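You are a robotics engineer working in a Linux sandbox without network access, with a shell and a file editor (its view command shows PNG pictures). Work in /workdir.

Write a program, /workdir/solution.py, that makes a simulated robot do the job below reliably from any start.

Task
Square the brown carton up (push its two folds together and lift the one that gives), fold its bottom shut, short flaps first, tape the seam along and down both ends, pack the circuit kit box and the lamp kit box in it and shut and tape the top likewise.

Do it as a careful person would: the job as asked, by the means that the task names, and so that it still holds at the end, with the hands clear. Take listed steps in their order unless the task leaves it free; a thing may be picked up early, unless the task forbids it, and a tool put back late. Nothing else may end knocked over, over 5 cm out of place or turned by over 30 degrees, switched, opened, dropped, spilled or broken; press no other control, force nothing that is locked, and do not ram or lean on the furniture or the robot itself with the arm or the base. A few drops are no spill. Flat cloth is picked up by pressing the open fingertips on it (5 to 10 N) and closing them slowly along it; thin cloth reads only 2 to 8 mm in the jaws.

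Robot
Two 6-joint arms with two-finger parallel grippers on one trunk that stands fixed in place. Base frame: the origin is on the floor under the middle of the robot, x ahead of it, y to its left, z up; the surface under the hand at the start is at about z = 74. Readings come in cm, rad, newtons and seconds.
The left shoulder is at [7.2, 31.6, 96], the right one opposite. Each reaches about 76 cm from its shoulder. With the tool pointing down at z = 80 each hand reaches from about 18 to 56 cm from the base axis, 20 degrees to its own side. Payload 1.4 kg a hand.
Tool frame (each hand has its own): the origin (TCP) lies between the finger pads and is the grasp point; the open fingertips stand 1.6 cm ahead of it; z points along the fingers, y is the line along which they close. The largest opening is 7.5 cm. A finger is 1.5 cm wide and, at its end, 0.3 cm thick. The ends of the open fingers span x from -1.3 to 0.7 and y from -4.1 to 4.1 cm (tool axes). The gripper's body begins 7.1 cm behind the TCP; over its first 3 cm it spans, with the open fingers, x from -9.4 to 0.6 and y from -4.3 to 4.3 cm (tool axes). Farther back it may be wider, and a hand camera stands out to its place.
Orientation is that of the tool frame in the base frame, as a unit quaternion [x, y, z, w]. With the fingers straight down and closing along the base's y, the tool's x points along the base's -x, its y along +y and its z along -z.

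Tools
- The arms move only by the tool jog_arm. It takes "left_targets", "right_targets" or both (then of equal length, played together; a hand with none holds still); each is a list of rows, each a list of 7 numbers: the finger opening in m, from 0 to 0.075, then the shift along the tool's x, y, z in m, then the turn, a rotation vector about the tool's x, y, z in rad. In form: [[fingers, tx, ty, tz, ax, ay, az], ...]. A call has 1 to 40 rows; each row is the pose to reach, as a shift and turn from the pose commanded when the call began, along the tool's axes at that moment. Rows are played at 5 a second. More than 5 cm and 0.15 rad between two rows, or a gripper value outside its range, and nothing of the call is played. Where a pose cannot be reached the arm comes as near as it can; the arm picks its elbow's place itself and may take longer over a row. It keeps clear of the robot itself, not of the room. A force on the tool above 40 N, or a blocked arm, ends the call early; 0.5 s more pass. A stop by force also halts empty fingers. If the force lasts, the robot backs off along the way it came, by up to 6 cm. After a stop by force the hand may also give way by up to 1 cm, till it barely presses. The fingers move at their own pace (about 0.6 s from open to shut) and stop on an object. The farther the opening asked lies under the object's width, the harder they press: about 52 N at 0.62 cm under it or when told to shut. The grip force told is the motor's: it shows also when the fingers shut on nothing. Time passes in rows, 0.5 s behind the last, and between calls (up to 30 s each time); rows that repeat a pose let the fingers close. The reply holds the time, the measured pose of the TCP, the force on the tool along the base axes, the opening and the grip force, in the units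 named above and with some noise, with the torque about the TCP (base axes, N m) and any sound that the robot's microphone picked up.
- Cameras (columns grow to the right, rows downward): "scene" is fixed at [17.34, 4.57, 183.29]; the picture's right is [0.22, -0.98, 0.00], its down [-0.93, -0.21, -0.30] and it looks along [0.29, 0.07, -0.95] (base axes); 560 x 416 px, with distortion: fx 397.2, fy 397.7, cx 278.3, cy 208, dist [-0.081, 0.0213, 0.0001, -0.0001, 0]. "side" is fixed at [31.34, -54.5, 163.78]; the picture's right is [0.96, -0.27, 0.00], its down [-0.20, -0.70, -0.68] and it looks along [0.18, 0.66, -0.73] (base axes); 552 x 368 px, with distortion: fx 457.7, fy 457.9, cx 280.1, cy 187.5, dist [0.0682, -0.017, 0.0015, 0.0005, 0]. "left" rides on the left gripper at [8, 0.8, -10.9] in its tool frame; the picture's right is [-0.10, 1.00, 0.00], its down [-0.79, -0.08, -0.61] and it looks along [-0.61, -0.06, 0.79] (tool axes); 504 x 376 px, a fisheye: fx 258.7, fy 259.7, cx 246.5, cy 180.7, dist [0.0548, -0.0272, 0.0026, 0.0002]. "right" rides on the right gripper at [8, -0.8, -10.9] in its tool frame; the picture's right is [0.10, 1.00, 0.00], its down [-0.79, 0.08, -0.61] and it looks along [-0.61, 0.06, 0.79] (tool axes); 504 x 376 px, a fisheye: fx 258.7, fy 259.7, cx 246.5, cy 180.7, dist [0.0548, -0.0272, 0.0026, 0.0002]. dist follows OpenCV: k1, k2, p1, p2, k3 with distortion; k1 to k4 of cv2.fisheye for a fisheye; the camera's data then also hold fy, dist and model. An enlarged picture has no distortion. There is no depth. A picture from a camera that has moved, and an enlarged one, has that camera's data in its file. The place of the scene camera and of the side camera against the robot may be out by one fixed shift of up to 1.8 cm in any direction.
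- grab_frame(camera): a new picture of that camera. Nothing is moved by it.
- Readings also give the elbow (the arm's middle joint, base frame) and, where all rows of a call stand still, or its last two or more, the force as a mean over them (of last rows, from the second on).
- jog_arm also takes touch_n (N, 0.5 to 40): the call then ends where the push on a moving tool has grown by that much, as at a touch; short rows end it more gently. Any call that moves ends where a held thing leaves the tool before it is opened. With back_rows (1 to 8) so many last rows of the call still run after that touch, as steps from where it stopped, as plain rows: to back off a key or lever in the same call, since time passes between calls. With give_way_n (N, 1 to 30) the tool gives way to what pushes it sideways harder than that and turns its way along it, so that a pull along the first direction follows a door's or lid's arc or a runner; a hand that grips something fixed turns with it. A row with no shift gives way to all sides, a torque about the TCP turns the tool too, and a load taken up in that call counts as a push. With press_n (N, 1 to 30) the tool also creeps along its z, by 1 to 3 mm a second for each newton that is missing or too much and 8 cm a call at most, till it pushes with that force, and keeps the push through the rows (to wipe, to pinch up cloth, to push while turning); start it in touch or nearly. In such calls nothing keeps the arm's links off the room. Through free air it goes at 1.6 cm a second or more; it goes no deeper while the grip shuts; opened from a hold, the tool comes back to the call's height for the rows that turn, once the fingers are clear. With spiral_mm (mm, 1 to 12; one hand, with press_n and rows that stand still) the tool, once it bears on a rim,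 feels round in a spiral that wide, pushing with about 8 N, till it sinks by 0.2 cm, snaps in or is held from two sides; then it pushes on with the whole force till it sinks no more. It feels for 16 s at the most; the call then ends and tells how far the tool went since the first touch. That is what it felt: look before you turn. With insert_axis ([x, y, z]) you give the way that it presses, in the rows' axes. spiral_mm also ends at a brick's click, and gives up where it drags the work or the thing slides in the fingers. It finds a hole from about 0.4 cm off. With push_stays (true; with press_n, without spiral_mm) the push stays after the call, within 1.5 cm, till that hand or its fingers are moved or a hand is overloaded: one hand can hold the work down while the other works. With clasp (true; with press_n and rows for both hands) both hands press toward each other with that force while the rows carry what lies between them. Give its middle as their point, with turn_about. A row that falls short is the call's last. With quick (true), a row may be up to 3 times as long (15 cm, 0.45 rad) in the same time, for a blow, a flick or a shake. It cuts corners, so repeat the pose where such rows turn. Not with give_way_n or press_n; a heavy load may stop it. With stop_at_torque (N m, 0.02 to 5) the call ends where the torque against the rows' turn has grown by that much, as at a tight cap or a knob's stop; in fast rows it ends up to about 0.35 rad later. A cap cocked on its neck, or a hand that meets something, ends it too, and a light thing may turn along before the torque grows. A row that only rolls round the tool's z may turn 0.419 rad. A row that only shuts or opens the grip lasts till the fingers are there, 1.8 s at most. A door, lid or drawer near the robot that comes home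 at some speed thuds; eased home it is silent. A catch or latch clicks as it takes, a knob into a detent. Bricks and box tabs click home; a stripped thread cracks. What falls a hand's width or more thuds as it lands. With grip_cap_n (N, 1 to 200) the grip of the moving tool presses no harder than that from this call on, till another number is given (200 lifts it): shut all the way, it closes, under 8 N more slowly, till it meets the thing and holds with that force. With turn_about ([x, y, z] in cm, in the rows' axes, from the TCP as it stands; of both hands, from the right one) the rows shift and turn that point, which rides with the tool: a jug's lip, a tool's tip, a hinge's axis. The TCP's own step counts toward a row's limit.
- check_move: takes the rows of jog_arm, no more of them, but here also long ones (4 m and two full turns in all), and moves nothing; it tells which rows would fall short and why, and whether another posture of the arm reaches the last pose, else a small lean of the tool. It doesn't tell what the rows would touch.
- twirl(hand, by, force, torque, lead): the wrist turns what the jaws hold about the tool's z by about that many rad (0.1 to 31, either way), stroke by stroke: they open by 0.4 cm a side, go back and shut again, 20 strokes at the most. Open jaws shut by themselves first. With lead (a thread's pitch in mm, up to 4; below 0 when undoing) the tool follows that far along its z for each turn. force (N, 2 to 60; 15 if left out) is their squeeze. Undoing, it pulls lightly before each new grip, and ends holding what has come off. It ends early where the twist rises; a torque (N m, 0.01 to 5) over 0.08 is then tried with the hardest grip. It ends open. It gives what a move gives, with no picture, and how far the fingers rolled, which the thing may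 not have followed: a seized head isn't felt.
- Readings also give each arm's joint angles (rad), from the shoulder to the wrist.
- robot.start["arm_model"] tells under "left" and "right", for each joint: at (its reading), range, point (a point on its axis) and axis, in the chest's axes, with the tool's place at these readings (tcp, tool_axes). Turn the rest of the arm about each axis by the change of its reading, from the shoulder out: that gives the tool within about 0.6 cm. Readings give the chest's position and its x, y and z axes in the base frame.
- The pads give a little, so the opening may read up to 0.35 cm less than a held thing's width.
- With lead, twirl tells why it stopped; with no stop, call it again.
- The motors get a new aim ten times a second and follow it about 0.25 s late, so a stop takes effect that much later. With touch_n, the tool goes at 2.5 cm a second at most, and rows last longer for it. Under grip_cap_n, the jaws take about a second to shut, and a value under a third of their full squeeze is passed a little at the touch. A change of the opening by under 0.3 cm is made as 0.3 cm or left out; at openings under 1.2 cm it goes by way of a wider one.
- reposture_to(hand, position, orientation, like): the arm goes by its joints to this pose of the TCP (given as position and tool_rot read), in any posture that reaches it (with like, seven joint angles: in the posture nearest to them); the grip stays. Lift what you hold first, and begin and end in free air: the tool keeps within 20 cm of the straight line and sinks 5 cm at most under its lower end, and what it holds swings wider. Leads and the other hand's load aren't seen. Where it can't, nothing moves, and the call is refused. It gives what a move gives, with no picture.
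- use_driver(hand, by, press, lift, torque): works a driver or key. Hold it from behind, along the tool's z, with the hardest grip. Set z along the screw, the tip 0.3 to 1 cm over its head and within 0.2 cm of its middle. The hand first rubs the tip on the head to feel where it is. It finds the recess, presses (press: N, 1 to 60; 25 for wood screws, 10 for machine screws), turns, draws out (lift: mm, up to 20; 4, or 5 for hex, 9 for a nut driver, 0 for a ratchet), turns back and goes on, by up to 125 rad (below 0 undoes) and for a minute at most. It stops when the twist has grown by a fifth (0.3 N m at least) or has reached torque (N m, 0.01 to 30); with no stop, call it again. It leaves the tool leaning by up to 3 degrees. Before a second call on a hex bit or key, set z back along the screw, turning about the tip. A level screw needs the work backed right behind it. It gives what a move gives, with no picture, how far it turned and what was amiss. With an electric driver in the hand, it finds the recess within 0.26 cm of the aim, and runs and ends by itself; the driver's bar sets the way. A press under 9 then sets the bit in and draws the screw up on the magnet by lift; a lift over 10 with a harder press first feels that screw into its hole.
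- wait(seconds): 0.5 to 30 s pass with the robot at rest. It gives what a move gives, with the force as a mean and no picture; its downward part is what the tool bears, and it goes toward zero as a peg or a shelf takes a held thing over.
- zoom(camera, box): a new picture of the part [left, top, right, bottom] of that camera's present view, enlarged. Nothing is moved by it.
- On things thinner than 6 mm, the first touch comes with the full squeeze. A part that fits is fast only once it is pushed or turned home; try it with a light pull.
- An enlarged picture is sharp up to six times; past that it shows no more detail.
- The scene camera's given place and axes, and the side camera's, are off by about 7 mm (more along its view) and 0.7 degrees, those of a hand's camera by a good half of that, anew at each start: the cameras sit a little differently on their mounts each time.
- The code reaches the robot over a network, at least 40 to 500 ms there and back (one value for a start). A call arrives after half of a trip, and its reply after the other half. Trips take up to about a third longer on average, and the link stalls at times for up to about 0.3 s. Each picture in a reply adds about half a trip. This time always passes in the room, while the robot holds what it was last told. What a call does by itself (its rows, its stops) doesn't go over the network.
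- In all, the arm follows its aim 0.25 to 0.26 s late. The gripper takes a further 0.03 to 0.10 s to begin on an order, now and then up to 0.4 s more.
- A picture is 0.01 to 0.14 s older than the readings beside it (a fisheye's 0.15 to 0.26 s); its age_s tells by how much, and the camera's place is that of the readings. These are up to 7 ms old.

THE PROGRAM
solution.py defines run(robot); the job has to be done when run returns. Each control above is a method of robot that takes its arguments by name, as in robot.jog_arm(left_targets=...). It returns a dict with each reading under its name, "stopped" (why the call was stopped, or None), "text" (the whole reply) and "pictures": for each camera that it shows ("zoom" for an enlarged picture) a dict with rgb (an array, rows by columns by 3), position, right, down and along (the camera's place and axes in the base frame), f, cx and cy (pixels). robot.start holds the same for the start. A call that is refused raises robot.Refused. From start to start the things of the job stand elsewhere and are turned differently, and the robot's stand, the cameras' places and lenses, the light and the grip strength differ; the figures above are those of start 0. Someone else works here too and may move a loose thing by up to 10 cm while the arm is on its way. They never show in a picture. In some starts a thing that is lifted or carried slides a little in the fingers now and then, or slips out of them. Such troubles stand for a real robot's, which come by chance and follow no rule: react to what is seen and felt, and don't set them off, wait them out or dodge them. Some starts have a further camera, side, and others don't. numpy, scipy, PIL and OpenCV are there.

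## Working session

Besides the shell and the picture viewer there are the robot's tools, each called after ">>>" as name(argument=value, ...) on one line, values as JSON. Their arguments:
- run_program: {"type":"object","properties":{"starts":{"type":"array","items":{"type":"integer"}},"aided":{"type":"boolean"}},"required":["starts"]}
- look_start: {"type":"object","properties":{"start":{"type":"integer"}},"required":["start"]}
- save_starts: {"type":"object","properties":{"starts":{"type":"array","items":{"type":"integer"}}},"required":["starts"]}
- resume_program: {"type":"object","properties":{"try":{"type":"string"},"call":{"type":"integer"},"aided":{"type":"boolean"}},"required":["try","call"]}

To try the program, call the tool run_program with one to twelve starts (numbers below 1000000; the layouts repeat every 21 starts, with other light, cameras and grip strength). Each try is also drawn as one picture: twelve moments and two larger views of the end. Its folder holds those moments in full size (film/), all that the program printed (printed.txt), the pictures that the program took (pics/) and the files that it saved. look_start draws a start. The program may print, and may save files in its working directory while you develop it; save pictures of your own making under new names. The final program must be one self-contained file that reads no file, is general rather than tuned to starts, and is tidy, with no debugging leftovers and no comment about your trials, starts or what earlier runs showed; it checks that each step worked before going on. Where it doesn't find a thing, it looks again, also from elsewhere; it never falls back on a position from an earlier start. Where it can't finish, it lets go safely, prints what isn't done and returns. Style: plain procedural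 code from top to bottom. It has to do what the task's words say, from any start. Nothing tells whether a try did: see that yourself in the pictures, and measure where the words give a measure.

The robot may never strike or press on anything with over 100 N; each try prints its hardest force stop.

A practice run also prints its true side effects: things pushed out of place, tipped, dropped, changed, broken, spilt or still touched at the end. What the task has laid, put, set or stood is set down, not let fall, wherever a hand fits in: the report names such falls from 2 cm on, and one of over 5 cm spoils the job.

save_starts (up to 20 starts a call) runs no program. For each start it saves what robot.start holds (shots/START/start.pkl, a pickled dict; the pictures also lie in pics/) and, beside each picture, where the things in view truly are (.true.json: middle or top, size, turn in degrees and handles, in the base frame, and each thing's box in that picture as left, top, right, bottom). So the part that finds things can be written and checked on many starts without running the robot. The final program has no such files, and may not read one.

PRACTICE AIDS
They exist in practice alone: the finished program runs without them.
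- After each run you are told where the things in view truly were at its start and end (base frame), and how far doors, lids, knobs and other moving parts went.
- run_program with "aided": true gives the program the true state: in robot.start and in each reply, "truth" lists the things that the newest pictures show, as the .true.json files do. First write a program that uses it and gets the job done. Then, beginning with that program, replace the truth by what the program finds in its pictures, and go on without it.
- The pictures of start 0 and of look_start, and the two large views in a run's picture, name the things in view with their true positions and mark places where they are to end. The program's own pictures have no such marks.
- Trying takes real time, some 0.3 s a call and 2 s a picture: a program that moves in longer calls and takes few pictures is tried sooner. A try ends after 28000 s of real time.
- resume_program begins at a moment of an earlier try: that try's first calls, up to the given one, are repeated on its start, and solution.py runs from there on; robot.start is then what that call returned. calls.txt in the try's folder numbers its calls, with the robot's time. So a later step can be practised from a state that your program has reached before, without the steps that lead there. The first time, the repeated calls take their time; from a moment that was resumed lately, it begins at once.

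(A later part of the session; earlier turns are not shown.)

>>> run_program(starts=[0,1,7,8,12,14,15,16,17,18,19,20], aided=true)

```text
start 0: the program ran to its end; ended at 299 s after 138 calls; force stops 0; side effects: none; picture: runs/086_start0/film.png
truly, at the start (base frame, cm): brown carton middle [44.5, 9.4, 74.2], turned -85.0 degrees; circuit kit box middle [64.4, 25.7, 77.2], turned -12.0 degrees; brown carton inside top [40.0, 9.0, 81.8], turned -85.0 degrees; lamp kit box middle [55.4, 38.9, 77.2], turned -149.0 degrees; red tape gun middle [53.9, -28.1, 76.9], turned 21.0 degrees; brown carton right bottom flap middle [37.8, -9.8, 74.4], turned to -0.0 degrees (shut 90.0, open 0.0); brown carton back bottom flap middle [37.0, -6.3, 75.1], turned to 0.0 degrees (shut 90.0, open 0.0); brown carton right wall middle [46.2, -9.0, 74.4], turned to 2.0 degrees (shut 90.0, open 0.0); brown carton back wall middle [45.9, -5.5, 75.1], turned to 178.0 degrees (shut 90.0, open 0.0); brown carton right top flap middle [54.7, -8.2, 74.4], turned to -0.0 degrees (shut 90.0, open 0.0)
truly, at the end (base frame, cm): brown carton middle [41.7, 3.8, 89.5], turned 178.0 degrees; circuit kit box middle [65.1, 28.2, 77.2], turned -28.0 degrees; brown carton inside top [41.5, -0.7, 81.9], turned 178.0 degrees; lamp kit box middle [55.4, 38.9, 77.2], turned -149.0 degrees; brown carton right top flap middle [30.6, 12.8, 81.9], turned to 0.0 degrees (shut 90.0, open 0.0); brown carton front top flap middle [42.1, 12.7, 89.5], turned to 1.2 degrees (shut 90.0, open 0.0); red tape gun middle [53.9, -28.1, 76.9], turned 21.0 degrees
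truly, parts that move: brown carton right bottom flap turns from 90 (shut) to 0 (open) degrees: -0 at the start, -0.5 to 125.7 on the way, 87.8 at the end; brown carton back bottom flap turns from 90 (shut) to 0 (open) degrees: 0 at the start, -1.7 to 51.6 on the way, 25.1 at the end; brown carton right wall turns from 90 (shut) to 0 (open) degrees: 2 at the start, 2 to 135 on the way, 87.8 at the end; brown carton back wall turns from 90 (shut) to 0 (open) degrees: 178 at the start, 45 to 178 on the way, 92.2 at the end; brown carton right top flap turns from 90 (shut) to 0 (open) degrees: -0 at the start, -0 to -0 on the way, 0 at the end; brown carton left bottom flap turns from 90 (shut) to 0 (open) degrees: 0 at the start, 0 to 121.1 on the way, 79 at the end; brown carton front bottom flap turns from 90 (shut) to 0 (open) degrees: 0 at the start, -0.3 to 11.6 on the way, 1.2 at the end; brown carton left wall turns from 90 (shut) to 0 (open) degrees: 2 at the start, 2 to 135 on the way, 87.8 at the end
Stopped: the carton is not to be seen. Not done: fold the bottom shut, tape the bottom, pack the kit boxes, fold the top shut, tape the top.

start 1: the program crashed; ended at 467 s after 234 calls; force stops 1, the hardest at 42 N; side effects: tape gun is still touched; picture: runs/086_start1/film.png
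truly, at the start (base frame, cm): brown carton middle [49.7, -10.2, 74.2], turned -59.0 degrees; circuit kit box middle [51.2, 13.3, 77.2], turned 169.0 degrees; brown carton inside top [45.9, -12.5, 81.8], turned -59.0 degrees; lamp kit box middle [48.2, 24.9, 77.2], turned 20.0 degrees; brown carton back bottom flap middle [49.9, -27.6, 75.1], turned to 0.0 degrees (shut 90.0, open 0.0); brown carton right bottom flap middle [52.1, -30.4, 74.4], turned to -0.0 degrees (shut 90.0, open 0.0); red tape gun middle [58.6, -46.1, 76.9], turned 10.0 degrees; brown carton front bottom flap middle [42.1, -14.8, 74.2], turned to 0.0 degrees (shut 90.0, open 0.0); brown carton left bottom flap middle [40.7, -11.6, 74.8], turned to 0.0 degrees (shut 90.0, open 0.0); brown carton back wall middle [57.5, -23.0, 75.1], turned to 178.0 degrees (shut 90.0, open 0.0); brown carton right wall middle [59.3, -26.1, 74.4], turned to 2.0 degrees (shut 90.0, open 0.0)
truly, at the end (base frame, cm): brown carton middle [39.1, -5.3, 86.6], turned -175.0 degrees; circuit kit box middle [45.5, 35.5, 77.2], turned -171.0 degrees; brown carton inside top [39.8, -13.0, 91.1], turned -175.0 degrees; lamp kit box middle [39.1, 44.2, 77.2], turned -1.0 degrees; red tape gun middle [28.8, -26.1, 116.2], turned -28.0 degrees; brown carton front bottom flap middle [39.5, -9.2, 91.7], turned to 90.3 degrees (shut 90.0, open 0.0); brown carton left bottom flap middle [46.8, -12.3, 91.3], turned to 90.0 degrees (shut 90.0, open 0.0); brown carton right bottom flap middle [32.2, -13.8, 91.3], turned to 90.0 degrees (shut 90.0, open 0.0); brown carton back bottom flap middle [39.6, -16.9, 91.7], turned to 90.1 degrees (shut 90.0, open 0.0); brown carton left wall middle [50.7, -12.1, 86.6], turned to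 87.9 degrees (shut 90.0, open 0.0); brown carton front top flap middle [39.1, -5.3, 77.8], turned to 0.6 degrees (shut 90.0, open 0.0); brown carton right wall middle [28.4, -13.9, 86.6], turned to 87.9 degrees (shut 90.0, open 0.0); brown carton back wall middle [39.9, -20.7, 86.6], turned to 92.1 degrees (shut 90.0, open 0.0); brown carton left top flap middle [50.7, -12.1, 78.1], turned to 0.0 degrees (shut 90.0, open 0.0); brown carton right top flap middle [28.4, -13.9, 78.1], turned to 0.4 degrees (shut 90.0, open 0.0); brown carton back top flap middle [39.8, -20.1, 77.8], turned to 7.7 degrees (shut 90.0, open 0.0)
truly, parts that move: brown carton back bottom flap turns from 90 (shut) to 0 (open) degrees: 0 at the start, -1.7 to 90.3 on the way, 90.1 at the end; brown carton right bottom flap turns from 90 (shut) to 0 (open) degrees: -0 at the start, -0 to 121.7 on the way, 90 at the end; brown carton front bottom flap turns from 90 (shut) to 0 (open) degrees: 0 at the start, -0.7 to 90.4 on the way, 90.3 at the end; brown carton left bottom flap turns from 90 (shut) to 0 (open) degrees: 0 at the start, 0 to 121.5 on the way, 90 at the end; brown carton back wall turns from 90 (shut) to 0 (open) degrees: 178 at the start, 45 to 178 on the way, 92.1 at the end; brown carton right wall turns from 90 (shut) to 0 (open) degrees: 2 at the start, 2 to 135.1 on the way, 87.9 at the end; brown carton left wall turns from 90 (shut) to 0 (open) degrees: 2 at the start, 2 to 135.1 on the way, 87.9 at the end; brown carton left top flap turns from 90 (shut) to 0 (open) degrees: 0 at the start, 0 to 0 on the way, 0 at the end
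ution.py", line 1869, in tape_shut
    put_back("right", STATE["home"])
    ~~~~~~~~^^^^^^^^^^^^^^^^^^^^^^^^
  File "solution.py", line 951, in put_back
    settle(hand, rounds=2)
    ~~~~~~^^^^^^^^^^^^^^^^
  File "solution.py", line 393, in settle
    if not ways or move(**ways, step=1.0, hold=1, learn=hands):
                   ~~~~^^^^^^^^^^^^^^^^^^^^^^^^^^^^^^^^^^^^^^^
  File "solution.py", line 330, in move
    return play(path, options)
  File "solution.py", line 830, in play
    return _play(path, options)
  File "solution.py", line 349, in play
    reply = call("jog_arm", **targets, **options)
  File "solution.py", line 817, in call
    r = _call(name, **kw); seen(r); watch(r)
  File "solution.py", line 258, in call
    return note(getattr(STATE["robot"], name)(**arguments))
                ~~~~~~~~~~~~~~~~~~~~~~~~~~~~~^^^^^^^^^^^^^
           ~~~~~~~~~~~~^^
Refused: row 1 steps farther than a row can; nothing moved

During handling of the above exception, another exception occurred:

Traceback (most recent call last):
  File "solution.py", line 1918, in run
    try: _run(robot)
         ~~~~^^^^^^^
  File "solution.py", line 1912, in run
    stand_clear()
    ~~~~~~~~~~~^^
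  File "solution.py", line 1891, in stand_clear
    move(**{hand: raised(hand, arm["aim"], 10)}, step=1, fresh=True)
    ~~~~^^^^^^^^^^^^^^^^^^^^^^^^^^^^^^^^^^^^^^^^^^^^^^^^^^^^^^^^^^^^
  File "solution.py", line 330, in move
    return play(path, options)
  File "solution.py", line 830, in play
    return _play(path, options)
  File "solution.py", line 349, in play
    reply = call("jog_arm", **targets, **options)
  File "solution.py", line 817, in call
    r = _call(name, **kw); seen(r); watch(r)
  File "solution.py", line 258, in call
    return note(getattr(STATE["robot"], name)(**arguments))
                ~~~~~~~~~~~~~~~~~~~~~~~~~~~~~^^^^^^^^^^^^^
Refused: row 1 steps farther than a row can; nothing moved

start 7: the program ran to its end; ended at 846 s after 421 calls; force stops 0; side effects: carton is still touched; carton right is still touched; carton back bottom is still touched; picture: runs/086_start7/film.png
truly, at the start (base frame, cm): brown carton middle [52.0, 4.5, 74.2], turned -90.0 degrees; circuit kit box middle [60.1, 20.4, 77.2], turned -3.0 degrees; brown carton inside top [47.5, 4.5, 81.8], turned -90.0 degrees; lamp kit box middle [52.5, 42.1, 77.2], turned 51.0 degrees; brown carton back bottom flap middle [43.1, -10.5, 75.1], turned to 0.0 degrees (shut 90.0, open 0.0); brown carton front bottom flap middle [43.1, 4.5, 74.2], turned to 0.0 degrees (shut 90.0, open 0.0); brown carton right bottom flap middle [43.5, -14.0, 74.4], turned to -0.0 degrees (shut 90.0, open 0.0); brown carton left bottom flap middle [43.5, 8.0, 74.8], turned to 0.0 degrees (shut 90.0, open 0.0); brown carton back wall middle [52.0, -10.5, 75.1], turned to 178.0 degrees (shut 90.0, open 0.0); brown carton right wall middle [52.0, -14.0, 74.4], turned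 to 2.0 degrees (shut 90.0, open 0.0); brown carton left wall middle [52.0, 8.0, 74.8], turned to 2.0 degrees (shut 90.0, open 0.0); brown carton back top flap middle [60.9, -10.5, 75.1], turned to 0.0 degrees (shut 90.0, open 0.0); brown carton right top flap middle [60.5, -14.0, 74.4], turned to -0.0 degrees (shut 90.0, open 0.0); brown carton front top flap middle [60.9, 4.5, 74.2], turned to 0.0 degrees (shut 90.0, open 0.0); brown carton left top flap middle [60.5, 8.0, 74.8], turned to 0.0 degrees (shut 90.0, open 0.0)
truly, at the end (base frame, cm): brown carton middle [27.6, -7.0, 84.8], turned -179.0 degrees; circuit kit box middle [65.3, 22.3, 77.2], turned -8.0 degrees; brown carton inside top [24.7, -14.7, 88.2], turned -179.0 degrees; lamp kit box middle [52.5, 42.1, 77.2], turned 51.0 degrees; brown carton back wall middle [27.6, -22.4, 84.8], turned to 90.9 degrees (shut 90.0, open 0.0); brown carton back bottom flap middle [24.1, -18.5, 88.5], turned to 89.6 degrees (shut 90.0, open 0.0); brown carton back top flap middle [33.5, -22.4, 78.1], turned to -0.0 degrees (shut 90.0, open 0.0); brown carton left bottom flap middle [29.9, -14.5, 93.2], turned to 89.7 degrees (shut 90.0, open 0.0); brown carton left wall middle [35.9, -14.5, 92.2], turned to 89.1 degrees (shut 90.0, open 0.0); brown carton right bottom flap middle [18.9, -14.8, 83.4], turned to 89.7 degrees (shut 90.0, open 0.0); brown carton front bottom flap middle [24.2, -10.8, 88.6], turned to 89.9 degrees (shut 90.0, open 0.0); brown carton left top flap middle [41.5, -14.5, 85.8], turned to 1.4 degrees (shut 90.0, open 0.0); brown carton right wall middle [19.2, -14.9, 77.3], turned to 89.1 degrees (shut 90.0, open 0.0); red tape gun middle [57.7, -39.4, 76.9], turned 5.0 degrees; brown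 carton right top flap middle [24.9, -14.8, 71.0], turned to -0.0 degrees (shut 90.0, open 0.0)
truly, parts that move: brown carton back bottom flap turns from 90 (shut) to 0 (open) degrees: 0 at the start, -2 to 90.3 on the way, 89.6 at the end; brown carton front bottom flap turns from 90 (shut) to 0 (open) degrees: 0 at the start, -0.1 to 90.3 on the way, 89.9 at the end; brown carton right bottom flap turns from 90 (shut) to 0 (open) degrees: -0 at the start, -0 to 121.7 on the way, 89.7 at the end; brown carton left bottom flap turns from 90 (shut) to 0 (open) degrees: 0 at the start, 0 to 119.9 on the way, 89.7 at the end; brown carton back wall turns from 90 (shut) to 0 (open) degrees: 178 at the start, 45 to 178 on the way, 90.9 at the end; brown carton right wall turns from 90 (shut) to 0 (open) degrees: 2 at the start, 2 to 135.1 on the way, 89.1 at the end; brown carton left wall turns from 90 (shut) to 0 (open) degrees: 2 at the start, 2 to 135.1 on the way, 89.1 at the end; brown carton back top flap turns from 90 (shut) to 0 (open) degrees: 0 at the start, -1.8 to 10.4 on the way, -0 at the end
Stopped: the carton is not to be seen. Not done: tape the bottom, pack the kit boxes, fold the top shut, tape the top.

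start 8: the program crashed; ended at 437 s after 203 calls; force stops 0; side effects: tape gun is still touched; picture: runs/086_start8/film.png
truly, at the start (base frame, cm): brown carton middle [47.9, 15.3, 74.2], turned -24.0 degrees; circuit kit box middle [43.7, 34.5, 77.2], turned -5.0 degrees; brown carton inside top [46.1, 11.2, 81.8], turned -24.0 degrees; lamp kit box middle [50.2, 45.1, 77.2], turned -23.0 degrees; brown carton left bottom flap middle [41.2, 9.0, 74.8], turned to 0.0 degrees (shut 90.0, open 0.0); brown carton front bottom flap middle [44.3, 7.2, 74.2], turned to 0.0 degrees (shut 90.0, open 0.0); brown carton left wall middle [44.7, 16.7, 74.8], turned to 2.0 degrees (shut 90.0, open 0.0); brown carton back bottom flap middle [57.9, 1.0, 75.1], turned to 0.0 degrees (shut 90.0, open 0.0); brown carton left top flap middle [48.2, 24.5, 74.8], turned to 0.0 degrees (shut 90.0, open 0.0); brown carton front top flap middle [51.6, 23.4, 74.2], turned to 0.0 degrees (shut 90.0, open 0.0); brown carton right bottom flap middle [61.3, -0.1, 74.4], turned to -0.0 degrees (shut 90.0, open 0.0); red tape gun middle [53.6, -20.3, 76.9], turned -6.0 degrees; brown carton back wall middle [61.6, 9.1, 75.1], turned to 178.0 degrees (shut 90.0, open 0.0)
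truly, at the end (base frame, cm): brown carton middle [29.8, 33.9, 74.2], turned 173.0 degrees; circuit kit box middle [18.2, -15.0, 7.0], turned -88.0 degrees; brown carton inside top [30.4, 38.4, 81.8], turned 173.0 degrees; lamp kit box middle [50.2, 45.1, 77.2], turned -23.0 degrees; red tape gun middle [17.7, 30.9, 109.8], turned -10.0 degrees; brown carton back bottom flap middle [30.9, 42.8, 89.3], turned to 2.9 degrees (shut 90.0, open 0.0); brown carton back wall middle [29.9, 33.9, 89.5], turned to 90.0 degrees (shut 90.0, open 0.0); brown carton left bottom flap middle [37.8, 38.1, 81.9], turned to 84.1 degrees (shut 90.0, open 0.0); brown carton right bottom flap middle [23.1, 39.8, 81.8], turned to 84.5 degrees (shut 90.0, open 0.0); brown carton front bottom flap middle [30.8, 42.3, 76.0], turned to 29.4 degrees (shut 90.0, open 0.0); brown carton left wall middle [41.0, 32.6, 81.9], turned to 90.0 degrees (shut 90.0, open 0.0); brown carton back top flap middle [28.8, 25.1, 89.6], turned to -0.4 degrees (shut 90.0, open 0.0); brown carton right wall middle [18.7, 35.2, 81.9], turned to 90.0 degrees (shut 90.0, open 0.0); brown carton left top flap middle [40.0, 24.2, 81.9], turned to 0.0 degrees (shut 90.0, open 0.0); brown carton right top flap middle [17.8, 26.8, 81.8], turned to 1.4 degrees (shut 90.0, open 0.0); brown carton front top flap middle [28.8, 25.2, 74.7], turned to 8.2 degrees (shut 90.0, open 0.0)
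truly, parts that move: brown carton left bottom flap turns from 90 (shut) to 0 (open) degrees: 0 at the start, 0 to 117 on the way, 84.1 at the end; brown carton front bottom flap turns from 90 (shut) to 0 (open) degrees: 0 at the start, -0.5 to 66.2 on the way, 29.4 at the end; brown carton left wall turns from 90 (shut) to 0 (open) degrees: 2 at the start, 2 to 135 on the way, 90 at the end; brown carton back bottom flap turns from 90 (shut) to 0 (open) degrees: 0 at the start, -7.5 to 52.4 on the way, 2.9 at the end; brown carton left top flap turns from 90 (shut) to 0 (open) degrees: 0 at the start, 0 to 0 on the way, 0 at the end; brown carton front top flap turns from 90 (shut) to 0 (open) degrees: 0 at the start, -0.2 to 20.4 on the way, 8.2 at the end; brown carton right bottom flap turns from 90 (shut) to 0 (open) degrees: -0 at the start, -0 to 125.7 on the way, 84.5 at the end; brown carton back wall turns from 90 (shut) to 0 (open) degrees: 178 at the start, 45 to 178 on the way, 90 at the end
 bottom, pack the kit boxes, fold the top shut, tape the top.
Traceback (most recent call last):
  File "solution.py", line 1907, in run
    steps[0][1]()
    ~~~~~~~~~~~^^
  File "solution.py", line 1868, in tape_shut
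    tape()
    ~~~~^^
  File "solution.py", line 1544, in tape
    move(left=on_tape(deck(), 0, 24), step=0.6, hold=1, learn=["left"])
    ~~~~^^^^^^^^^^^^^^^^^^^^^^^^^^^^^^^^^^^^^^^^^^^^^^^^^^^^^^^^^^^^^^^
  File "solution.py", line 330, in move
    return play(path, options)
  File "solution.py", line 830, in play
    return _play(path, options)
  File "solution.py", line 349, in play
    reply = call("jog_arm", **targets, **options)
  File "solution.py", line 817, in call
    r = _call(name, **kw); seen(r); watch(r)
  File "solution.py", line 258, in call
    return note(getattr(STATE["robot"], name)(**arguments))
                ~~~~~~~~~~~~~~~~~~~~~~~~~~~~~^^^^^^^^^^^^^
Refused: row 1 steps farther than a row can; nothing moved

During handling of the above exception, another exception occurred:

Traceback (most recent call last):
  File "solution.py", line 1918, in run
    try: _run(robot)
         ~~~~^^^^^^^
  File "solution.py", line 1912, in run
    stand_clear()
    ~~~~~~~~~~~^^
  File "solution.py", line 1894, in stand_clear
    move(**{hand: (arm["aim"], 2)}, hold=2)
    ~~~~^^^^^^^^^^^^^^^^^^^^^^^^^^^^^^^^^^^
  File "solution.py", line 330, in move
    return play(path, options)
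  File "solution.py", line 830, in play
    return _play(path, options)
  File "solution.py", line 349, in play
    reply = call("jog_arm", **targets, **options)
  File "solution.py", line 817, in call
    r = _call(name, **kw); seen(r); watch(r)
  File "solution.py", line 258, in call
    return note(getattr(STATE["robot"], name)(**arguments))
                ~~~~~~~~~~~~~~~~~~~~~~~~~~~~~^^^^^^^^^^^^^
Refused: row 1 steps farther than a row can; nothing moved

start 12: the program ran to its end; ended at 294 s after 153 calls; force stops 0; side effects: none; picture: runs/086_start12/film.png
truly, at the start (base frame, cm): circuit kit box middle [46.3, 26.7, 77.2], turned 0.0 degrees; brown carton inside top [46.0, 10.9, 81.8], turned -106.0 degrees; lamp kit box middle [38.3, 41.5, 77.2], turned -58.0 degrees; red tape gun middle [45.9, -27.6, 76.9], turned 20.0 degrees; brown carton left bottom flap middle [43.1, 15.5, 74.8], turned to 0.0 degrees (shut 90.0, open 0.0); brown carton front bottom flap middle [41.7, 12.2, 74.2], turned to 0.0 degrees (shut 90.0, open 0.0); brown carton left wall middle [51.3, 13.1, 74.8], turned to 2.0 degrees (shut 90.0, open 0.0); brown carton right bottom flap middle [36.9, -5.6, 74.4], turned to -0.0 degrees (shut 90.0, open 0.0); brown carton right wall middle [45.0, -8.1, 74.4], turned to 2.0 degrees (shut 90.0, open 0.0); scrap tray middle [51.5, -63.0, 75.5], turned -90.0 degrees; brown carton back bottom flap middle [37.5, -2.2, 75.1], turned to 0.0 degrees (shut 90.0, open 0.0); brown carton back wall middle [46.0, -4.7, 75.1], turned to 178.0 degrees (shut 90.0, open 0.0); brown carton back top flap middle [54.5, -7.2, 75.1], turned to 0.0 degrees (shut 90.0, open 0.0); brown carton left top flap middle [59.4, 10.6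, 74.8], turned to 0.0 degrees (shut 90.0, open 0.0)
truly, at the end (base frame, cm): brown carton middle [40.8, 1.3, 89.5], turned -174.0 degrees; circuit kit box middle [61.2, 35.5, 77.2], turned 56.0 degrees; brown carton inside top [41.2, -3.2, 81.9], turned -174.0 degrees; lamp kit box middle [38.3, 41.5, 77.2], turned -58.0 degrees; red tape gun middle [45.9, -27.6, 76.9], turned 20.0 degrees; scrap tray middle [51.5, -63.0, 75.5], turned -90.0 degrees; brown carton front top flap middle [39.8, 10.1, 89.5], turned to 1.2 degrees (shut 90.0, open 0.0); brown carton right top flap middle [28.5, 8.5, 81.9], turned to 0.0 degrees (shut 90.0, open 0.0); buzzer middle [51.5, -82.0, 89.2], turned -90.0 degrees; brown carton front bottom flap middle [41.7, -7.6, 89.6], turned to -1.1 degrees (shut 90.0, open 0.0)
truly, parts that move: brown carton left bottom flap turns from 90 (shut) to 0 (open) degrees: 0 at the start, 0 to 121.8 on the way, 79.2 at the end; brown carton front bottom flap turns from 90 (shut) to 0 (open) degrees: 0 at the start, -1.1 to 8.5 on the way, -1.1 at the end; brown carton left wall turns from 90 (shut) to 0 (open) degrees: 2 at the start, 2 to 135 on the way, 87.8 at the end; brown carton right bottom flap turns from 90 (shut) to 0 (open) degrees: -0 at the start, -0.1 to 127.5 on the way, 87.8 at the end; brown carton right wall turns from 90 (shut) to 0 (open) degrees: 2 at the start, 2 to 135 on the way, 87.8 at the end; brown carton back bottom flap turns from 90 (shut) to 0 (open) degrees: 0 at the start, -1.7 to 53.3 on the way, 25.4 at the end; brown carton back wall turns from 90 (shut) to 0 (open) degrees: 178 at the start, 45 to 178 on the way, 92.2 at the end; brown carton back top flap turns from 90 (shut) to 0 (open) degrees: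 0 at the start, -4.9 to 7.8 on the way, 1.2 at the end
Stopped: the carton is not to be seen. Not done: fold the bottom shut, tape the bottom, pack the kit boxes, fold the top shut, tape the top.

start 14: the program ran to its end; ended at 804 s after 384 calls; force stops 0; side effects: none; picture: runs/086_start14/film.png
truly, at the start (base frame, cm): brown carton middle [53.0, -17.0, 74.2], turned -114.0 degrees; circuit kit box middle [65.9, 0.2, 77.2], turned -42.0 degrees; brown carton inside top [48.9, -15.2, 81.8], turned -114.0 degrees; lamp kit box middle [78.3, 13.1, 77.2], turned -180.0 degrees; brown carton back bottom flap middle [38.8, -27.2, 75.1], turned to 0.0 degrees (shut 90.0, open 0.0); brown carton right bottom flap middle [37.7, -30.6, 74.4], turned to -0.0 degrees (shut 90.0, open 0.0); brown carton front bottom flap middle [44.8, -13.5, 74.2], turned to 0.0 degrees (shut 90.0, open 0.0); brown carton left bottom flap middle [46.6, -10.4, 74.8], turned to 0.0 degrees (shut 90.0, open 0.0); brown carton back wall middle [46.9, -30.8, 75.1], turned to 178.0 degrees (shut 90.0, open 0.0); brown carton left wall middle [54.4, -13.8, 74.8], turned to 2.0 degrees (shut 90.0, open 0.0); brown carton back top flap middle [55.1, -34.3, 75.1], turned to 0.0 degrees (shut 90.0, open 0.0); brown carton front top flap middle [61.1, -20.6, 74.2], turned to 0.0 degrees (shut 90.0, open 0.0); red tape gun middle [36.8, -47.4, 76.9], turned -24.0 degrees; brown carton left top flap middle [62.2, -17.3, 74.8], turned to 0.0 degrees (shut 90.0, open 0.0)
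truly, at the end (base frame, cm): brown carton middle [45.3, -8.5, 86.6], turned 178.0 degrees; circuit kit box middle [66.5, 0.7, 77.2], turned -45.0 degrees; brown carton inside top [45.1, -16.1, 91.1], turned 178.0 degrees; lamp kit box middle [78.3, 13.1, 77.2], turned -180.0 degrees; red tape gun middle [36.7, -47.5, 76.9], turned -24.0 degrees; brown carton back wall middle [44.8, -23.8, 86.6], turned to 90.5 degrees (shut 90.0, open 0.0); brown carton back bottom flap middle [44.9, -20.0, 91.7], turned to 90.1 degrees (shut 90.0, open 0.0); brown carton right bottom flap middle [37.7, -16.0, 91.3], turned to 90.0 degrees (shut 90.0, open 0.0); brown carton right wall middle [33.9, -15.8, 86.6], turned to 89.5 degrees (shut 90.0, open 0.0); scrap tray middle [9.5, -70.4, 75.5], turned -135.0 degrees; brown carton back top flap middle [44.8, -23.8, 77.8], turned to 0.4 degrees (shut 90.0, open 0.0); brown carton right top flap middle [33.9, -15.8, 78.2], turned to 0.0 degrees (shut 90.0, open 0.0); brown carton front bottom flap middle [45.2, -12.3, 91.7], turned to 90.3 degrees (shut 90.0, open 0.0); brown carton left bottom flap middle [52.4, -16.3, 91.3], turned to 90.0 degrees (shut 90.0, open 0.0)
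truly, parts that move: brown carton back bottom flap turns from 90 (shut) to 0 (open) degrees: 0 at the start, -1.6 to 90.3 on the way, 90.1 at the end; brown carton right bottom flap turns from 90 (shut) to 0 (open) degrees: -0 at the start, -0.1 to 121.5 on the way, 90 at the end; brown carton front bottom flap turns from 90 (shut) to 0 (open) degrees: 0 at the start, -1.5 to 90.3 on the way, 90.3 at the end; brown carton left bottom flap turns from 90 (shut) to 0 (open) degrees: 0 at the start, 0 to 125.4 on the way, 90 at the end; brown carton back wall turns from 90 (shut) to 0 (open) degrees: 178 at the start, 45 to 178 on the way, 90.5 at the end; brown carton left wall turns from 90 (shut) to 0 (open) degrees: 2 at the start, 2 to 135.1 on the way, 89.5 at the end; brown carton back top flap turns from 90 (shut) to 0 (open) degrees: 0 at the start, -2.4 to 11.5 on the way, 0.4 at the end; brown carton front top flap turns from 90 (shut) to 0 (open) degrees: 0 at the start, -4.7 to 3.6 on the way, 1.4 at the end
Stopped: the tape does not run all along the seam and down both ends. Not done: tape the bottom, pack the kit boxes, fold the top shut, tape the top.

start 15: the program ran to its end; ended at 935 s after 459 calls; force stops 0; side effects: none; picture: runs/086_start15/film.png
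truly, at the start (base frame, cm): brown carton middle [48.8, 8.6, 74.2], turned -94.0 degrees; circuit kit box middle [54.5, 28.0, 77.2], turned 2.0 degrees; brown carton inside top [44.3, 8.9, 81.8], turned -94.0 degrees; lamp kit box middle [48.9, 42.4, 77.2], turned 40.0 degrees; brown carton back bottom flap middle [38.9, -5.8, 75.1], turned to 0.0 degrees (shut 90.0, open 0.0); brown carton right bottom flap middle [39.1, -9.3, 74.4], turned to -0.0 degrees (shut 90.0, open 0.0); brown carton front bottom flap middle [39.9, 9.2, 74.2], turned to 0.0 degrees (shut 90.0, open 0.0); brown carton left bottom flap middle [40.5, 12.7, 74.8], turned to 0.0 degrees (shut 90.0, open 0.0); brown carton back wall middle [47.8, -6.3, 75.1], turned to 178.0 degrees (shut 90.0, open 0.0); brown carton left wall middle [49.0, 12.1, 74.8], turned to 2.0 degrees (shut 90.0, open 0.0); brown carton back top flap middle [56.7, -6.9, 75.1], turned to 0.0 degrees (shut 90.0, open 0.0); brown carton front top flap middle [57.6, 8.1, 74.2], turned to 0.0 degrees (shut 90.0, open 0.0); brown carton left top flap middle [57.5, 11.6, 74.8], turned to 0.0 degrees (shut 90.0, open 0.0)
truly, at the end (base frame, cm): brown carton middle [45.2, -4.5, 86.6], turned -178.0 degrees; circuit kit box middle [46.2, 54.7, 77.2], turned 7.0 degrees; brown carton inside top [45.4, -12.1, 91.1], turned -178.0 degrees; lamp kit box middle [48.9, 42.4, 77.2], turned 40.0 degrees; brown carton back wall middle [45.5, -19.8, 86.6], turned to 90.3 degrees (shut 90.0, open 0.0); brown carton right bottom flap middle [38.0, -12.4, 91.3], turned to 90.0 degrees (shut 90.0, open 0.0); brown carton right wall middle [34.2, -12.5, 86.6], turned to 89.7 degrees (shut 90.0, open 0.0); brown carton back bottom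 flap middle [45.4, -16.0, 91.7], turned to 90.2 degrees (shut 90.0, open 0.0); brown carton back top flap middle [45.5, -19.8, 77.8], turned to 0.2 degrees (shut 90.0, open 0.0); brown carton right top flap middle [34.2, -12.4, 78.2], turned to 0.0 degrees (shut 90.0, open 0.0); red tape gun middle [56.1, -29.4, 76.9], turned 10.0 degrees; brown carton front bottom flap middle [45.3, -8.3, 91.7], turned to 90.3 degrees (shut 90.0, open 0.0)
truly, parts that move: brown carton back bottom flap turns from 90 (shut) to 0 (open) degrees: 0 at the start, -2.3 to 90.3 on the way, 90.2 at the end; brown carton right bottom flap turns from 90 (shut) to 0 (open) degrees: -0 at the start, -0.1 to 124.9 on the way, 90 at the end; brown carton front bottom flap turns from 90 (shut) to 0 (open) degrees: 0 at the start, -2.1 to 90.3 on the way, 90.3 at the end; brown carton left bottom flap turns from 90 (shut) to 0 (open) degrees: 0 at the start, 0 to 121.9 on the way, 90 at the end; brown carton back wall turns from 90 (shut) to 0 (open) degrees: 178 at the start, 45 to 178 on the way, 90.3 at the end; brown carton left wall turns from 90 (shut) to 0 (open) degrees: 2 at the start, 2 to 135 on the way, 89.7 at the end; brown carton back top flap turns from 90 (shut) to 0 (open) degrees: 0 at the start, -1 to 10.2 on the way, 0.2 at the end; brown carton front top flap turns from 90 (shut) to 0 (open) degrees: 0 at the start, -8.5 to 3.3 on the way, 1.1 at the end
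Stopped: the tape does not run all along the seam and down both ends. Not done: tape the bottom, pack the kit boxes, fold the top shut, tape the top.

start 16: the program ran to its end; ended at 657 s after 295 calls; force stops 0; side effects: none; picture: runs/086_start16/film.png
truly, at the start (base frame, cm): circuit kit box middle [67.2, -8.7, 77.2], turned -42.0 degrees; brown carton inside top [44.1, -15.2, 81.8], turned -117.0 degrees; lamp kit box middle [73.8, 2.8, 77.2], turned 123.0 degrees; brown carton back bottom flap middle [33.3, -26.5, 75.1], turned to 0.0 degrees (shut 90.0, open 0.0); brown carton right bottom flap middle [32.1, -29.8, 74.4], turned to -0.0 degrees (shut 90.0, open 0.0); brown carton front bottom flap middle [40.2, -13.1, 74.2], turned to 0.0 degrees (shut 90.0, open 0.0); brown carton left bottom flap middle [42.2, -10.2, 74.8], turned to 0.0 degrees (shut 90.0, open 0.0); brown carton back wall middle [41.2, -30.5, 75.1], turned to 178.0 degrees (shut 90.0, open 0.0); brown carton right wall middle [39.6, -33.7, 74.4], turned to 2.0 degrees (shut 90.0, open 0.0); brown carton left wall middle [49.7, -14.1, 74.8], turned to 2.0 degrees (shut 90.0, open 0.0); brown carton back top flap middle [49.1, -34.6, 75.1], turned to 0.0 degrees (shut 90.0, open 0.0); brown carton front top flap middle [56.0, -21.3, 74.2], turned to 0.0 degrees (shut 90.0, open 0.0); brown carton left top flap middle [57.2, -18.0, 74.8], turned to 0.0 degrees (shut 90.0, open 0.0); red tape gun middle [34.3, -50.8, 76.9], turned -15.0 degrees
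truly, at the end (base frame, cm): brown carton middle [56.9, -4.4, 74.2], turned -112.0 degrees; circuit kit box middle [78.0, -10.7, 77.2], turned -59.0 degrees; brown carton inside top [52.8, -2.7, 81.8], turned -112.0 degrees; lamp kit box middle [74.7, 3.3, 77.2], turned 125.0 degrees; red tape gun middle [34.3, -50.8, 76.9], turned -15.0 degrees; scrap tray middle [9.5, -77.4, 75.5], turned -135.0 degrees; brown carton right bottom flap middle [42.0, -18.3, 74.4], turned to 0.0 degrees (shut 90.0, open 0.0); brown carton right wall middle [49.8, -21.5, 74.4], turned to 2.0 degrees (shut 90.0, open 0.0); enamel mug middle [50.1, 81.2, 94.0], turned -85.0 degrees; brown carton back bottom flap middle [43.0, -14.9, 75.1], turned to 0.1 degrees (shut 90.0, open 0.0)
truly, parts that move: brown carton back bottom flap turns from 90 (shut) to 0 (open) degrees: 0 at the start, 0 to 0.1 on the way, 0.1 at the end; brown carton right bottom flap turns from 90 (shut) to 0 (open) degrees: -0 at the start, -0 to -0 on the way, 0 at the end; brown carton front bottom flap turns from 90 (shut) to 0 (open) degrees: 0 at the start, -0.1 to 0.1 on the way, 0.1 at the end; brown carton left bottom flap turns from 90 (shut) to 0 (open) degrees: 0 at the start, 0 to 0.5 on the way, 0.2 at the end; brown carton back wall turns from 90 (shut) to 0 (open) degrees: 178 at the start, 178 to 178 on the way, 178 at the end; brown carton right wall turns from 90 (shut) to 0 (open) degrees: 2 at the start, 2 to 2 on the way, 2 at the end; brown carton left wall turns from 90 (shut) to 0 (open) degrees: 2 at the start, 2 to 2.1 on the way, 2 at the end; brown carton back top flap turns from 90 (shut) to 0 (open) degrees: 0 at the start, 0 to 0.6 on the way, 0.5 at the end
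Stopped: the carton did not open. Not done: square the carton up, stand it bottom up, fold the bottom shut, tape the bottom, pack the kit boxes, fold the top shut, tape the top.

start 17: the program ran to its end; ended at 897 s after 415 calls; force stops 2, the hardest at 40 N; side effects: none; picture: runs/086_start17/film.png
truly, at the start (base frame, cm): circuit kit box middle [51.2, 17.5, 77.2], turned -10.0 degrees; brown carton inside top [47.2, -1.2, 81.8], turned -110.0 degrees; lamp kit box middle [61.5, 29.9, 77.2], turned 146.0 degrees; brown carton left bottom flap middle [44.6, 3.5, 74.8], turned to 0.0 degrees (shut 90.0, open 0.0); brown carton front bottom flap middle [43.0, 0.3, 74.2], turned to 0.0 degrees (shut 90.0, open 0.0); brown carton right bottom flap middle [37.0, -17.2, 74.4], turned to -0.0 degrees (shut 90.0, open 0.0); red tape gun middle [55.3, -38.6, 76.9], turned 15.0 degrees; brown carton right wall middle [45.0, -20.2, 74.4], turned to 2.0 degrees (shut 90.0, open 0.0); brown carton back bottom flap middle [37.9, -13.8, 75.1], turned to 0.0 degrees (shut 90.0, open 0.0); brown carton left wall middle [52.6, 0.5, 74.8], turned to 2.0 degrees (shut 90.0, open 0.0); brown carton back wall middle [46.2, -16.8, 75.1], turned to 178.0 degrees (shut 90.0, open 0.0); brown carton back top flap middle [54.5, -19.9, 75.1], turned to 0.0 degrees (shut 90.0, open 0.0); brown carton left top flap middle [60.6, -2.4, 74.8], turned to 0.0 degrees (shut 90.0, open 0.0)
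truly, at the end (base frame, cm): brown carton middle [45.4, -8.5, 86.6], turned 177.0 degrees; circuit kit box middle [45.2, 23.2, 77.2], turned 15.0 degrees; brown carton inside top [45.0, -16.2, 91.1], turned 177.0 degrees; lamp kit box middle [61.5, 29.9, 77.2], turned 146.0 degrees; brown carton back wall middle [44.3, -23.8, 86.6], turned to 91.1 degrees (shut 90.0, open 0.0); brown carton back bottom flap middle [44.5, -20.0, 91.7], turned to 90.3 degrees (shut 90.0, open 0.0); brown carton right bottom flap middle [37.5, -15.8, 91.3], turned to 90.0 degrees (shut 90.0, open 0.0); brown carton right wall middle [33.7, -15.6, 86.6], turned to 88.9 degrees (shut 90.0, open 0.0); brown carton back top flap middle [44.3, -23.9, 77.8], turned to -0.5 degrees (shut 90.0, open 0.0); brown carton right top flap middle [33.7, -15.5, 78.2], turned to -0.0 degrees (shut 90.0, open 0.0); brown carton front bottom flap middle [45.2, -12.3, 91.7], turned to 90.3 degrees (shut 90.0, open 0.0); red tape gun middle [56.1, -39.0, 76.9], turned 17.0 degrees; brown carton left bottom flap middle [52.2, -16.5, 91.3], turned to 90.0 degrees (shut 90.0, open 0.0)
truly, parts that move: brown carton left bottom flap turns from 90 (shut) to 0 (open) degrees: 0 at the start, 0 to 117.8 on the way, 90 at the end; brown carton front bottom flap turns from 90 (shut) to 0 (open) degrees: 0 at the start, -3.3 to 90.3 on the way, 90.3 at the end; brown carton right bottom flap turns from 90 (shut) to 0 (open) degrees: -0 at the start, -0 to 125.6 on the way, 90 at the end; brown carton right wall turns from 90 (shut) to 0 (open) degrees: 2 at the start, 2 to 135.1 on the way, 88.9 at the end; brown carton back bottom flap turns from 90 (shut) to 0 (open) degrees: 0 at the start, -1.8 to 90.3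 on the way, 90.3 at the end; brown carton left wall turns from 90 (shut) to 0 (open) degrees: 2 at the start, 2 to 135.1 on the way, 88.9 at the end; brown carton back wall turns from 90 (shut) to 0 (open) degrees: 178 at the start, 45 to 178 on the way, 91.1 at the end; brown carton back top flap turns from 90 (shut) to 0 (open) degrees: 0 at the start, -0.8 to 8.6 on the way, -0.5 at the end
Stopped: the tape does not run all along the seam and down both ends. Not done: tape the bottom, pack the kit boxes, fold the top shut, tape the top.

start 18: the program ran to its end; ended at 471 s after 256 calls; force stops 1, the hardest at 43 N; side effects: carton front bottom is still touched; carton front top is still touched; carton back bottom is still touched; picture: runs/086_start18/film.png
truly, at the start (base frame, cm): circuit kit box middle [41.7, 37.4, 77.2], turned -15.0 degrees; brown carton inside top [44.0, 19.7, 81.8], turned -124.0 degrees; lamp kit box middle [47.3, 52.9, 77.2], turned -13.0 degrees; brown carton right bottom flap middle [30.4, 6.5, 74.4], turned to -0.0 degrees (shut 90.0, open 0.0); brown carton back bottom flap middle [32.0, 9.7, 75.1], turned to 0.0 degrees (shut 90.0, open 0.0); brown carton back wall middle [39.4, 4.7, 75.1], turned to 178.0 degrees (shut 90.0, open 0.0); brown carton back top flap middle [46.8, -0.2, 75.1], turned to 0.0 degrees (shut 90.0, open 0.0); brown carton front bottom flap middle [40.3, 22.1, 74.2], turned to 0.0 degrees (shut 90.0, open 0.0); brown carton left bottom flap middle [42.6, 24.8, 74.8], turned to 0.0 degrees (shut 90.0, open 0.0); brown carton left wall middle [49.7, 20.1, 74.8], turned to 2.0 degrees (shut 90.0, open 0.0); brown carton front top flap middle [55.1, 12.3, 74.2], turned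 to 0.0 degrees (shut 90.0, open 0.0); red tape gun middle [53.3, -19.6, 76.9], turned 31.0 degrees; brown carton left top flap middle [56.7, 15.4, 74.8], turned to 0.0 degrees (shut 90.0, open 0.0)
truly, at the end (base frame, cm): brown carton middle [22.4, 44.6, 91.1], turned -175.0 degrees; circuit kit box middle [42.0, 39.6, 77.2], turned -28.0 degrees; lamp kit box middle [47.3, 52.9, 77.2], turned -13.0 degrees; brown carton front bottom flap middle [26.4, 48.4, 97.2], turned to 43.7 degrees (shut 90.0, open 0.0); brown carton right bottom flap middle [21.8, 42.3, 102.5], turned to 87.3 degrees (shut 90.0, open 0.0); brown carton back bottom flap middle [32.0, 41.2, 103.7], turned to 24.9 degrees (shut 90.0, open 0.0); brown carton left bottom flap middle [33.8, 43.4, 94.0], turned to 85.4 degrees (shut 90.0, open 0.0); brown carton right wall middle [16.9, 38.4, 101.8], turned to 90.9 degrees (shut 90.0, open 0.0); brown carton back wall middle [29.7, 34.0, 99.5], turned to 89.1 degrees (shut 90.0, open 0.0); brown carton left wall middle [35.1, 40.1, 88.8], turned to 90.9 degrees (shut 90.0, open 0.0); brown carton front top flap middle [19.4, 37.9, 86.1], turned to 6.7 degrees (shut 90.0, open 0.0); brown carton right top flap middle [13.9, 32.4, 96.7], turned to 1.3 degrees (shut 90.0, open 0.0); brown carton back top flap middle [26.3, 27.8, 94.1], turned to 4.3 degrees (shut 90.0, open 0.0); brown carton left top flap middle [32.0, 34.0, 83.8], turned to 1.1 degrees (shut 90.0, open 0.0); scrap tray middle [51.5, -58.0, 75.5], turned -90.0 degrees; buzzer middle [51.5, -77.0, 89.2], turned -90.0 degrees
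truly, parts that move: brown carton right bottom flap turns from 90 (shut) to 0 (open) degrees: -0 at the start, -0 to 123.8 on the way, 87.3 at the end; brown carton back bottom flap turns from 90 (shut) to 0 (open) degrees: 0 at the start, -2.7 to 53.5 on the way, 24.9 at the end; brown carton back wall turns from 90 (shut) to 0 (open) degrees: 178 at the start, 45 to 178 on the way, 89.1 at the end; brown carton back top flap turns from 90 (shut) to 0 (open) degrees: 0 at the start, -3.8 to 16 on the way, 4.3 at the end; brown carton front bottom flap turns from 90 (shut) to 0 (open) degrees: 0 at the start, -0.2 to 45.4 on the way, 43.7 at the end; brown carton left bottom flap turns from 90 (shut) to 0 (open) degrees: 0 at the start, 0 to 117.9 on the way, 85.4 at the end; brown carton left wall turns from 90 (shut) to 0 (open) degrees: 2 at the start, 2 to 135 on the way, 90.9 at the end; brown carton front top flap turns from 90 (shut) to 0 (open) degrees: 0 at the start, -6.4 to 6.7 on the way, 6.7 at the end
Stopped: the carton is not to be seen. Not done: tape the bottom, pack the kit boxes, fold the top shut, tape the top.

start 19: the program ran to its end; ended at 797 s after 384 calls; force stops 2, the hardest at 42 N; side effects: stud kit is still touched; picture: runs/086_start19/film.png
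truly, at the start (base frame, cm): brown carton middle [49.9, -0.8, 74.2], turned -91.0 degrees; circuit kit box middle [52.8, 17.5, 77.2], turned -11.0 degrees; brown carton inside top [45.4, -0.8, 81.8], turned -91.0 degrees; lamp kit box middle [46.7, 32.1, 77.2], turned -36.0 degrees; brown carton right bottom flap middle [41.2, -19.2, 74.4], turned to -0.0 degrees (shut 90.0, open 0.0); brown carton back bottom flap middle [40.9, -15.7, 75.1], turned to 0.0 degrees (shut 90.0, open 0.0); red tape gun middle [57.6, -34.8, 76.9], turned 24.0 degrees; brown carton back wall middle [49.8, -15.8, 75.1], turned to 178.0 degrees (shut 90.0, open 0.0)
truly, at the end (base frame, cm): brown carton middle [31.5, -6.8, 79.2], turned 85.0 degrees; circuit kit box middle [23.0, 47.6, 100.8], turned 2.0 degrees; brown carton inside top [39.1, -7.4, 74.8], turned 85.0 degrees; lamp kit box middle [42.4, -8.7, 78.0], turned -96.0 degrees; brown carton left top flap middle [38.2, -18.4, 87.7], turned to 0.5 degrees (shut 90.0, open 0.0); brown carton left wall middle [38.2, -18.5, 79.2], turned to 89.5 degrees (shut 90.0, open 0.0); brown carton front top flap middle [31.4, -6.8, 88.1], turned to -0.7 degrees (shut 90.0, open 0.0); brown carton left bottom flap middle [38.5, -14.7, 74.5], turned to 89.7 degrees (shut 90.0, open 0.0); red tape gun middle [57.9, -34.8, 76.9], turned 24.0 degrees
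truly, parts that move: brown carton right bottom flap turns from 90 (shut) to 0 (open) degrees: -0 at the start, -0.6 to 124 on the way, 89.7 at the end; brown carton back bottom flap turns from 90 (shut) to 0 (open) degrees: 0 at the start, -1.7 to 90.3 on the way, 90 at the end; brown carton back wall turns from 90 (shut) to 0 (open) degrees: 178 at the start, 45 to 178 on the way, 90.5 at the end; brown carton front bottom flap turns from 90 (shut) to 0 (open) degrees: 0 at the start, -0.7 to 90.3 on the way, 90 at the end; brown carton left bottom flap turns from 90 (shut) to 0 (open) degrees: 0 at the start, 0 to 118.3 on the way, 89.7 at the end; brown carton back top flap turns from 90 (shut) to 0 (open) degrees: 0 at the start, -0.8 to 14.9 on the way, 0.4 at the end; brown carton left wall turns from 90 (shut) to 0 (open) degrees: 2 at the start, 2 to 135.1 on the way, 89.5 at the end; brown carton front top flap turns from 90 (shut) to 0 (open) degrees: 0 at the start, -3 to 4.7 on the way, -0.7 at the end
Stopped: the circuit kit box is not to be seen. Not done: pack the kit boxes, fold the top shut, tape the top.

start 20: the program ran to its end; ended at 873 s after 402 calls; force stops 2, the hardest at 46 N; side effects: stud kit is still touched; picture: runs/086_start20/film.png
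truly, at the start (base frame, cm): circuit kit box middle [59.6, 29.6, 77.2], turned 12.0 degrees; brown carton inside top [47.1, 9.4, 81.8], turned -99.0 degrees; lamp kit box middle [44.2, 47.2, 77.2], turned -92.0 degrees; red tape gun middle [56.6, -28.1, 76.9], turned 25.0 degrees; brown carton right bottom flap middle [40.3, -8.3, 74.4], turned to -0.0 degrees (shut 90.0, open 0.0); brown carton right wall middle [48.7, -9.6, 74.4], turned to 2.0 degrees (shut 90.0, open 0.0); brown carton back bottom flap middle [40.5, -4.7, 75.1], turned to 0.0 degrees (shut 90.0, open 0.0); brown carton back wall middle [49.3, -6.1, 75.1], turned to 178.0 degrees (shut 90.0, open 0.0)
truly, at the end (base frame, cm): brown carton middle [35.7, -1.2, 79.2], turned 90.0 degrees; circuit kit box middle [22.1, 47.9, 100.7], turned 3.0 degrees; brown carton inside top [43.3, -1.3, 74.8], turned 90.0 degrees; lamp kit box middle [47.0, -1.9, 78.0], turned 90.0 degrees; brown carton left top flap middle [43.3, -12.4, 87.7], turned to 1.0 degrees (shut 90.0, open 0.0); brown carton right top flap middle [43.4, 10.0, 87.7], turned to -1.2 degrees (shut 90.0, open 0.0); brown carton left wall middle [43.3, -12.4, 79.2], turned to 89.7 degrees (shut 90.0, open 0.0)
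truly, parts that move: brown carton right bottom flap turns from 90 (shut) to 0 (open) degrees: -0 at the start, -0.2 to 124.3 on the way, 89.7 at the end; brown carton right wall turns from 90 (shut) to 0 (open) degrees: 2 at the start, 2 to 135.1 on the way, 89.7 at the end; brown carton back bottom flap turns from 90 (shut) to 0 (open) degrees: 0 at the start, -1.7 to 90.3 on the way, 90 at the end; brown carton back wall turns from 90 (shut) to 0 (open) degrees: 178 at the start, 45 to 178 on the way, 90.3 at the end; brown carton left bottom flap turns from 90 (shut) to 0 (open) degrees: 0 at the start, 0 to 117.8 on the way, 89.7 at the end; brown carton front bottom flap turns from 90 (shut) to 0 (open) degrees: 0 at the start, -2.7 to 90.3 on the way, 90 at the end; brown carton back top flap turns from 90 (shut) to 0 (open) degrees: 0 at the start, -1.3 to 5.8 on the way, -1.3 at the end; brown carton left wall turns from 90 (shut) to 0 (open) degrees: 2 at the start, 2 to 135.1 on the way, 89.7 at the end
Stopped: the circuit kit box is not to be seen. Not done: pack the kit boxes, fold the top shut, tape the top.
```

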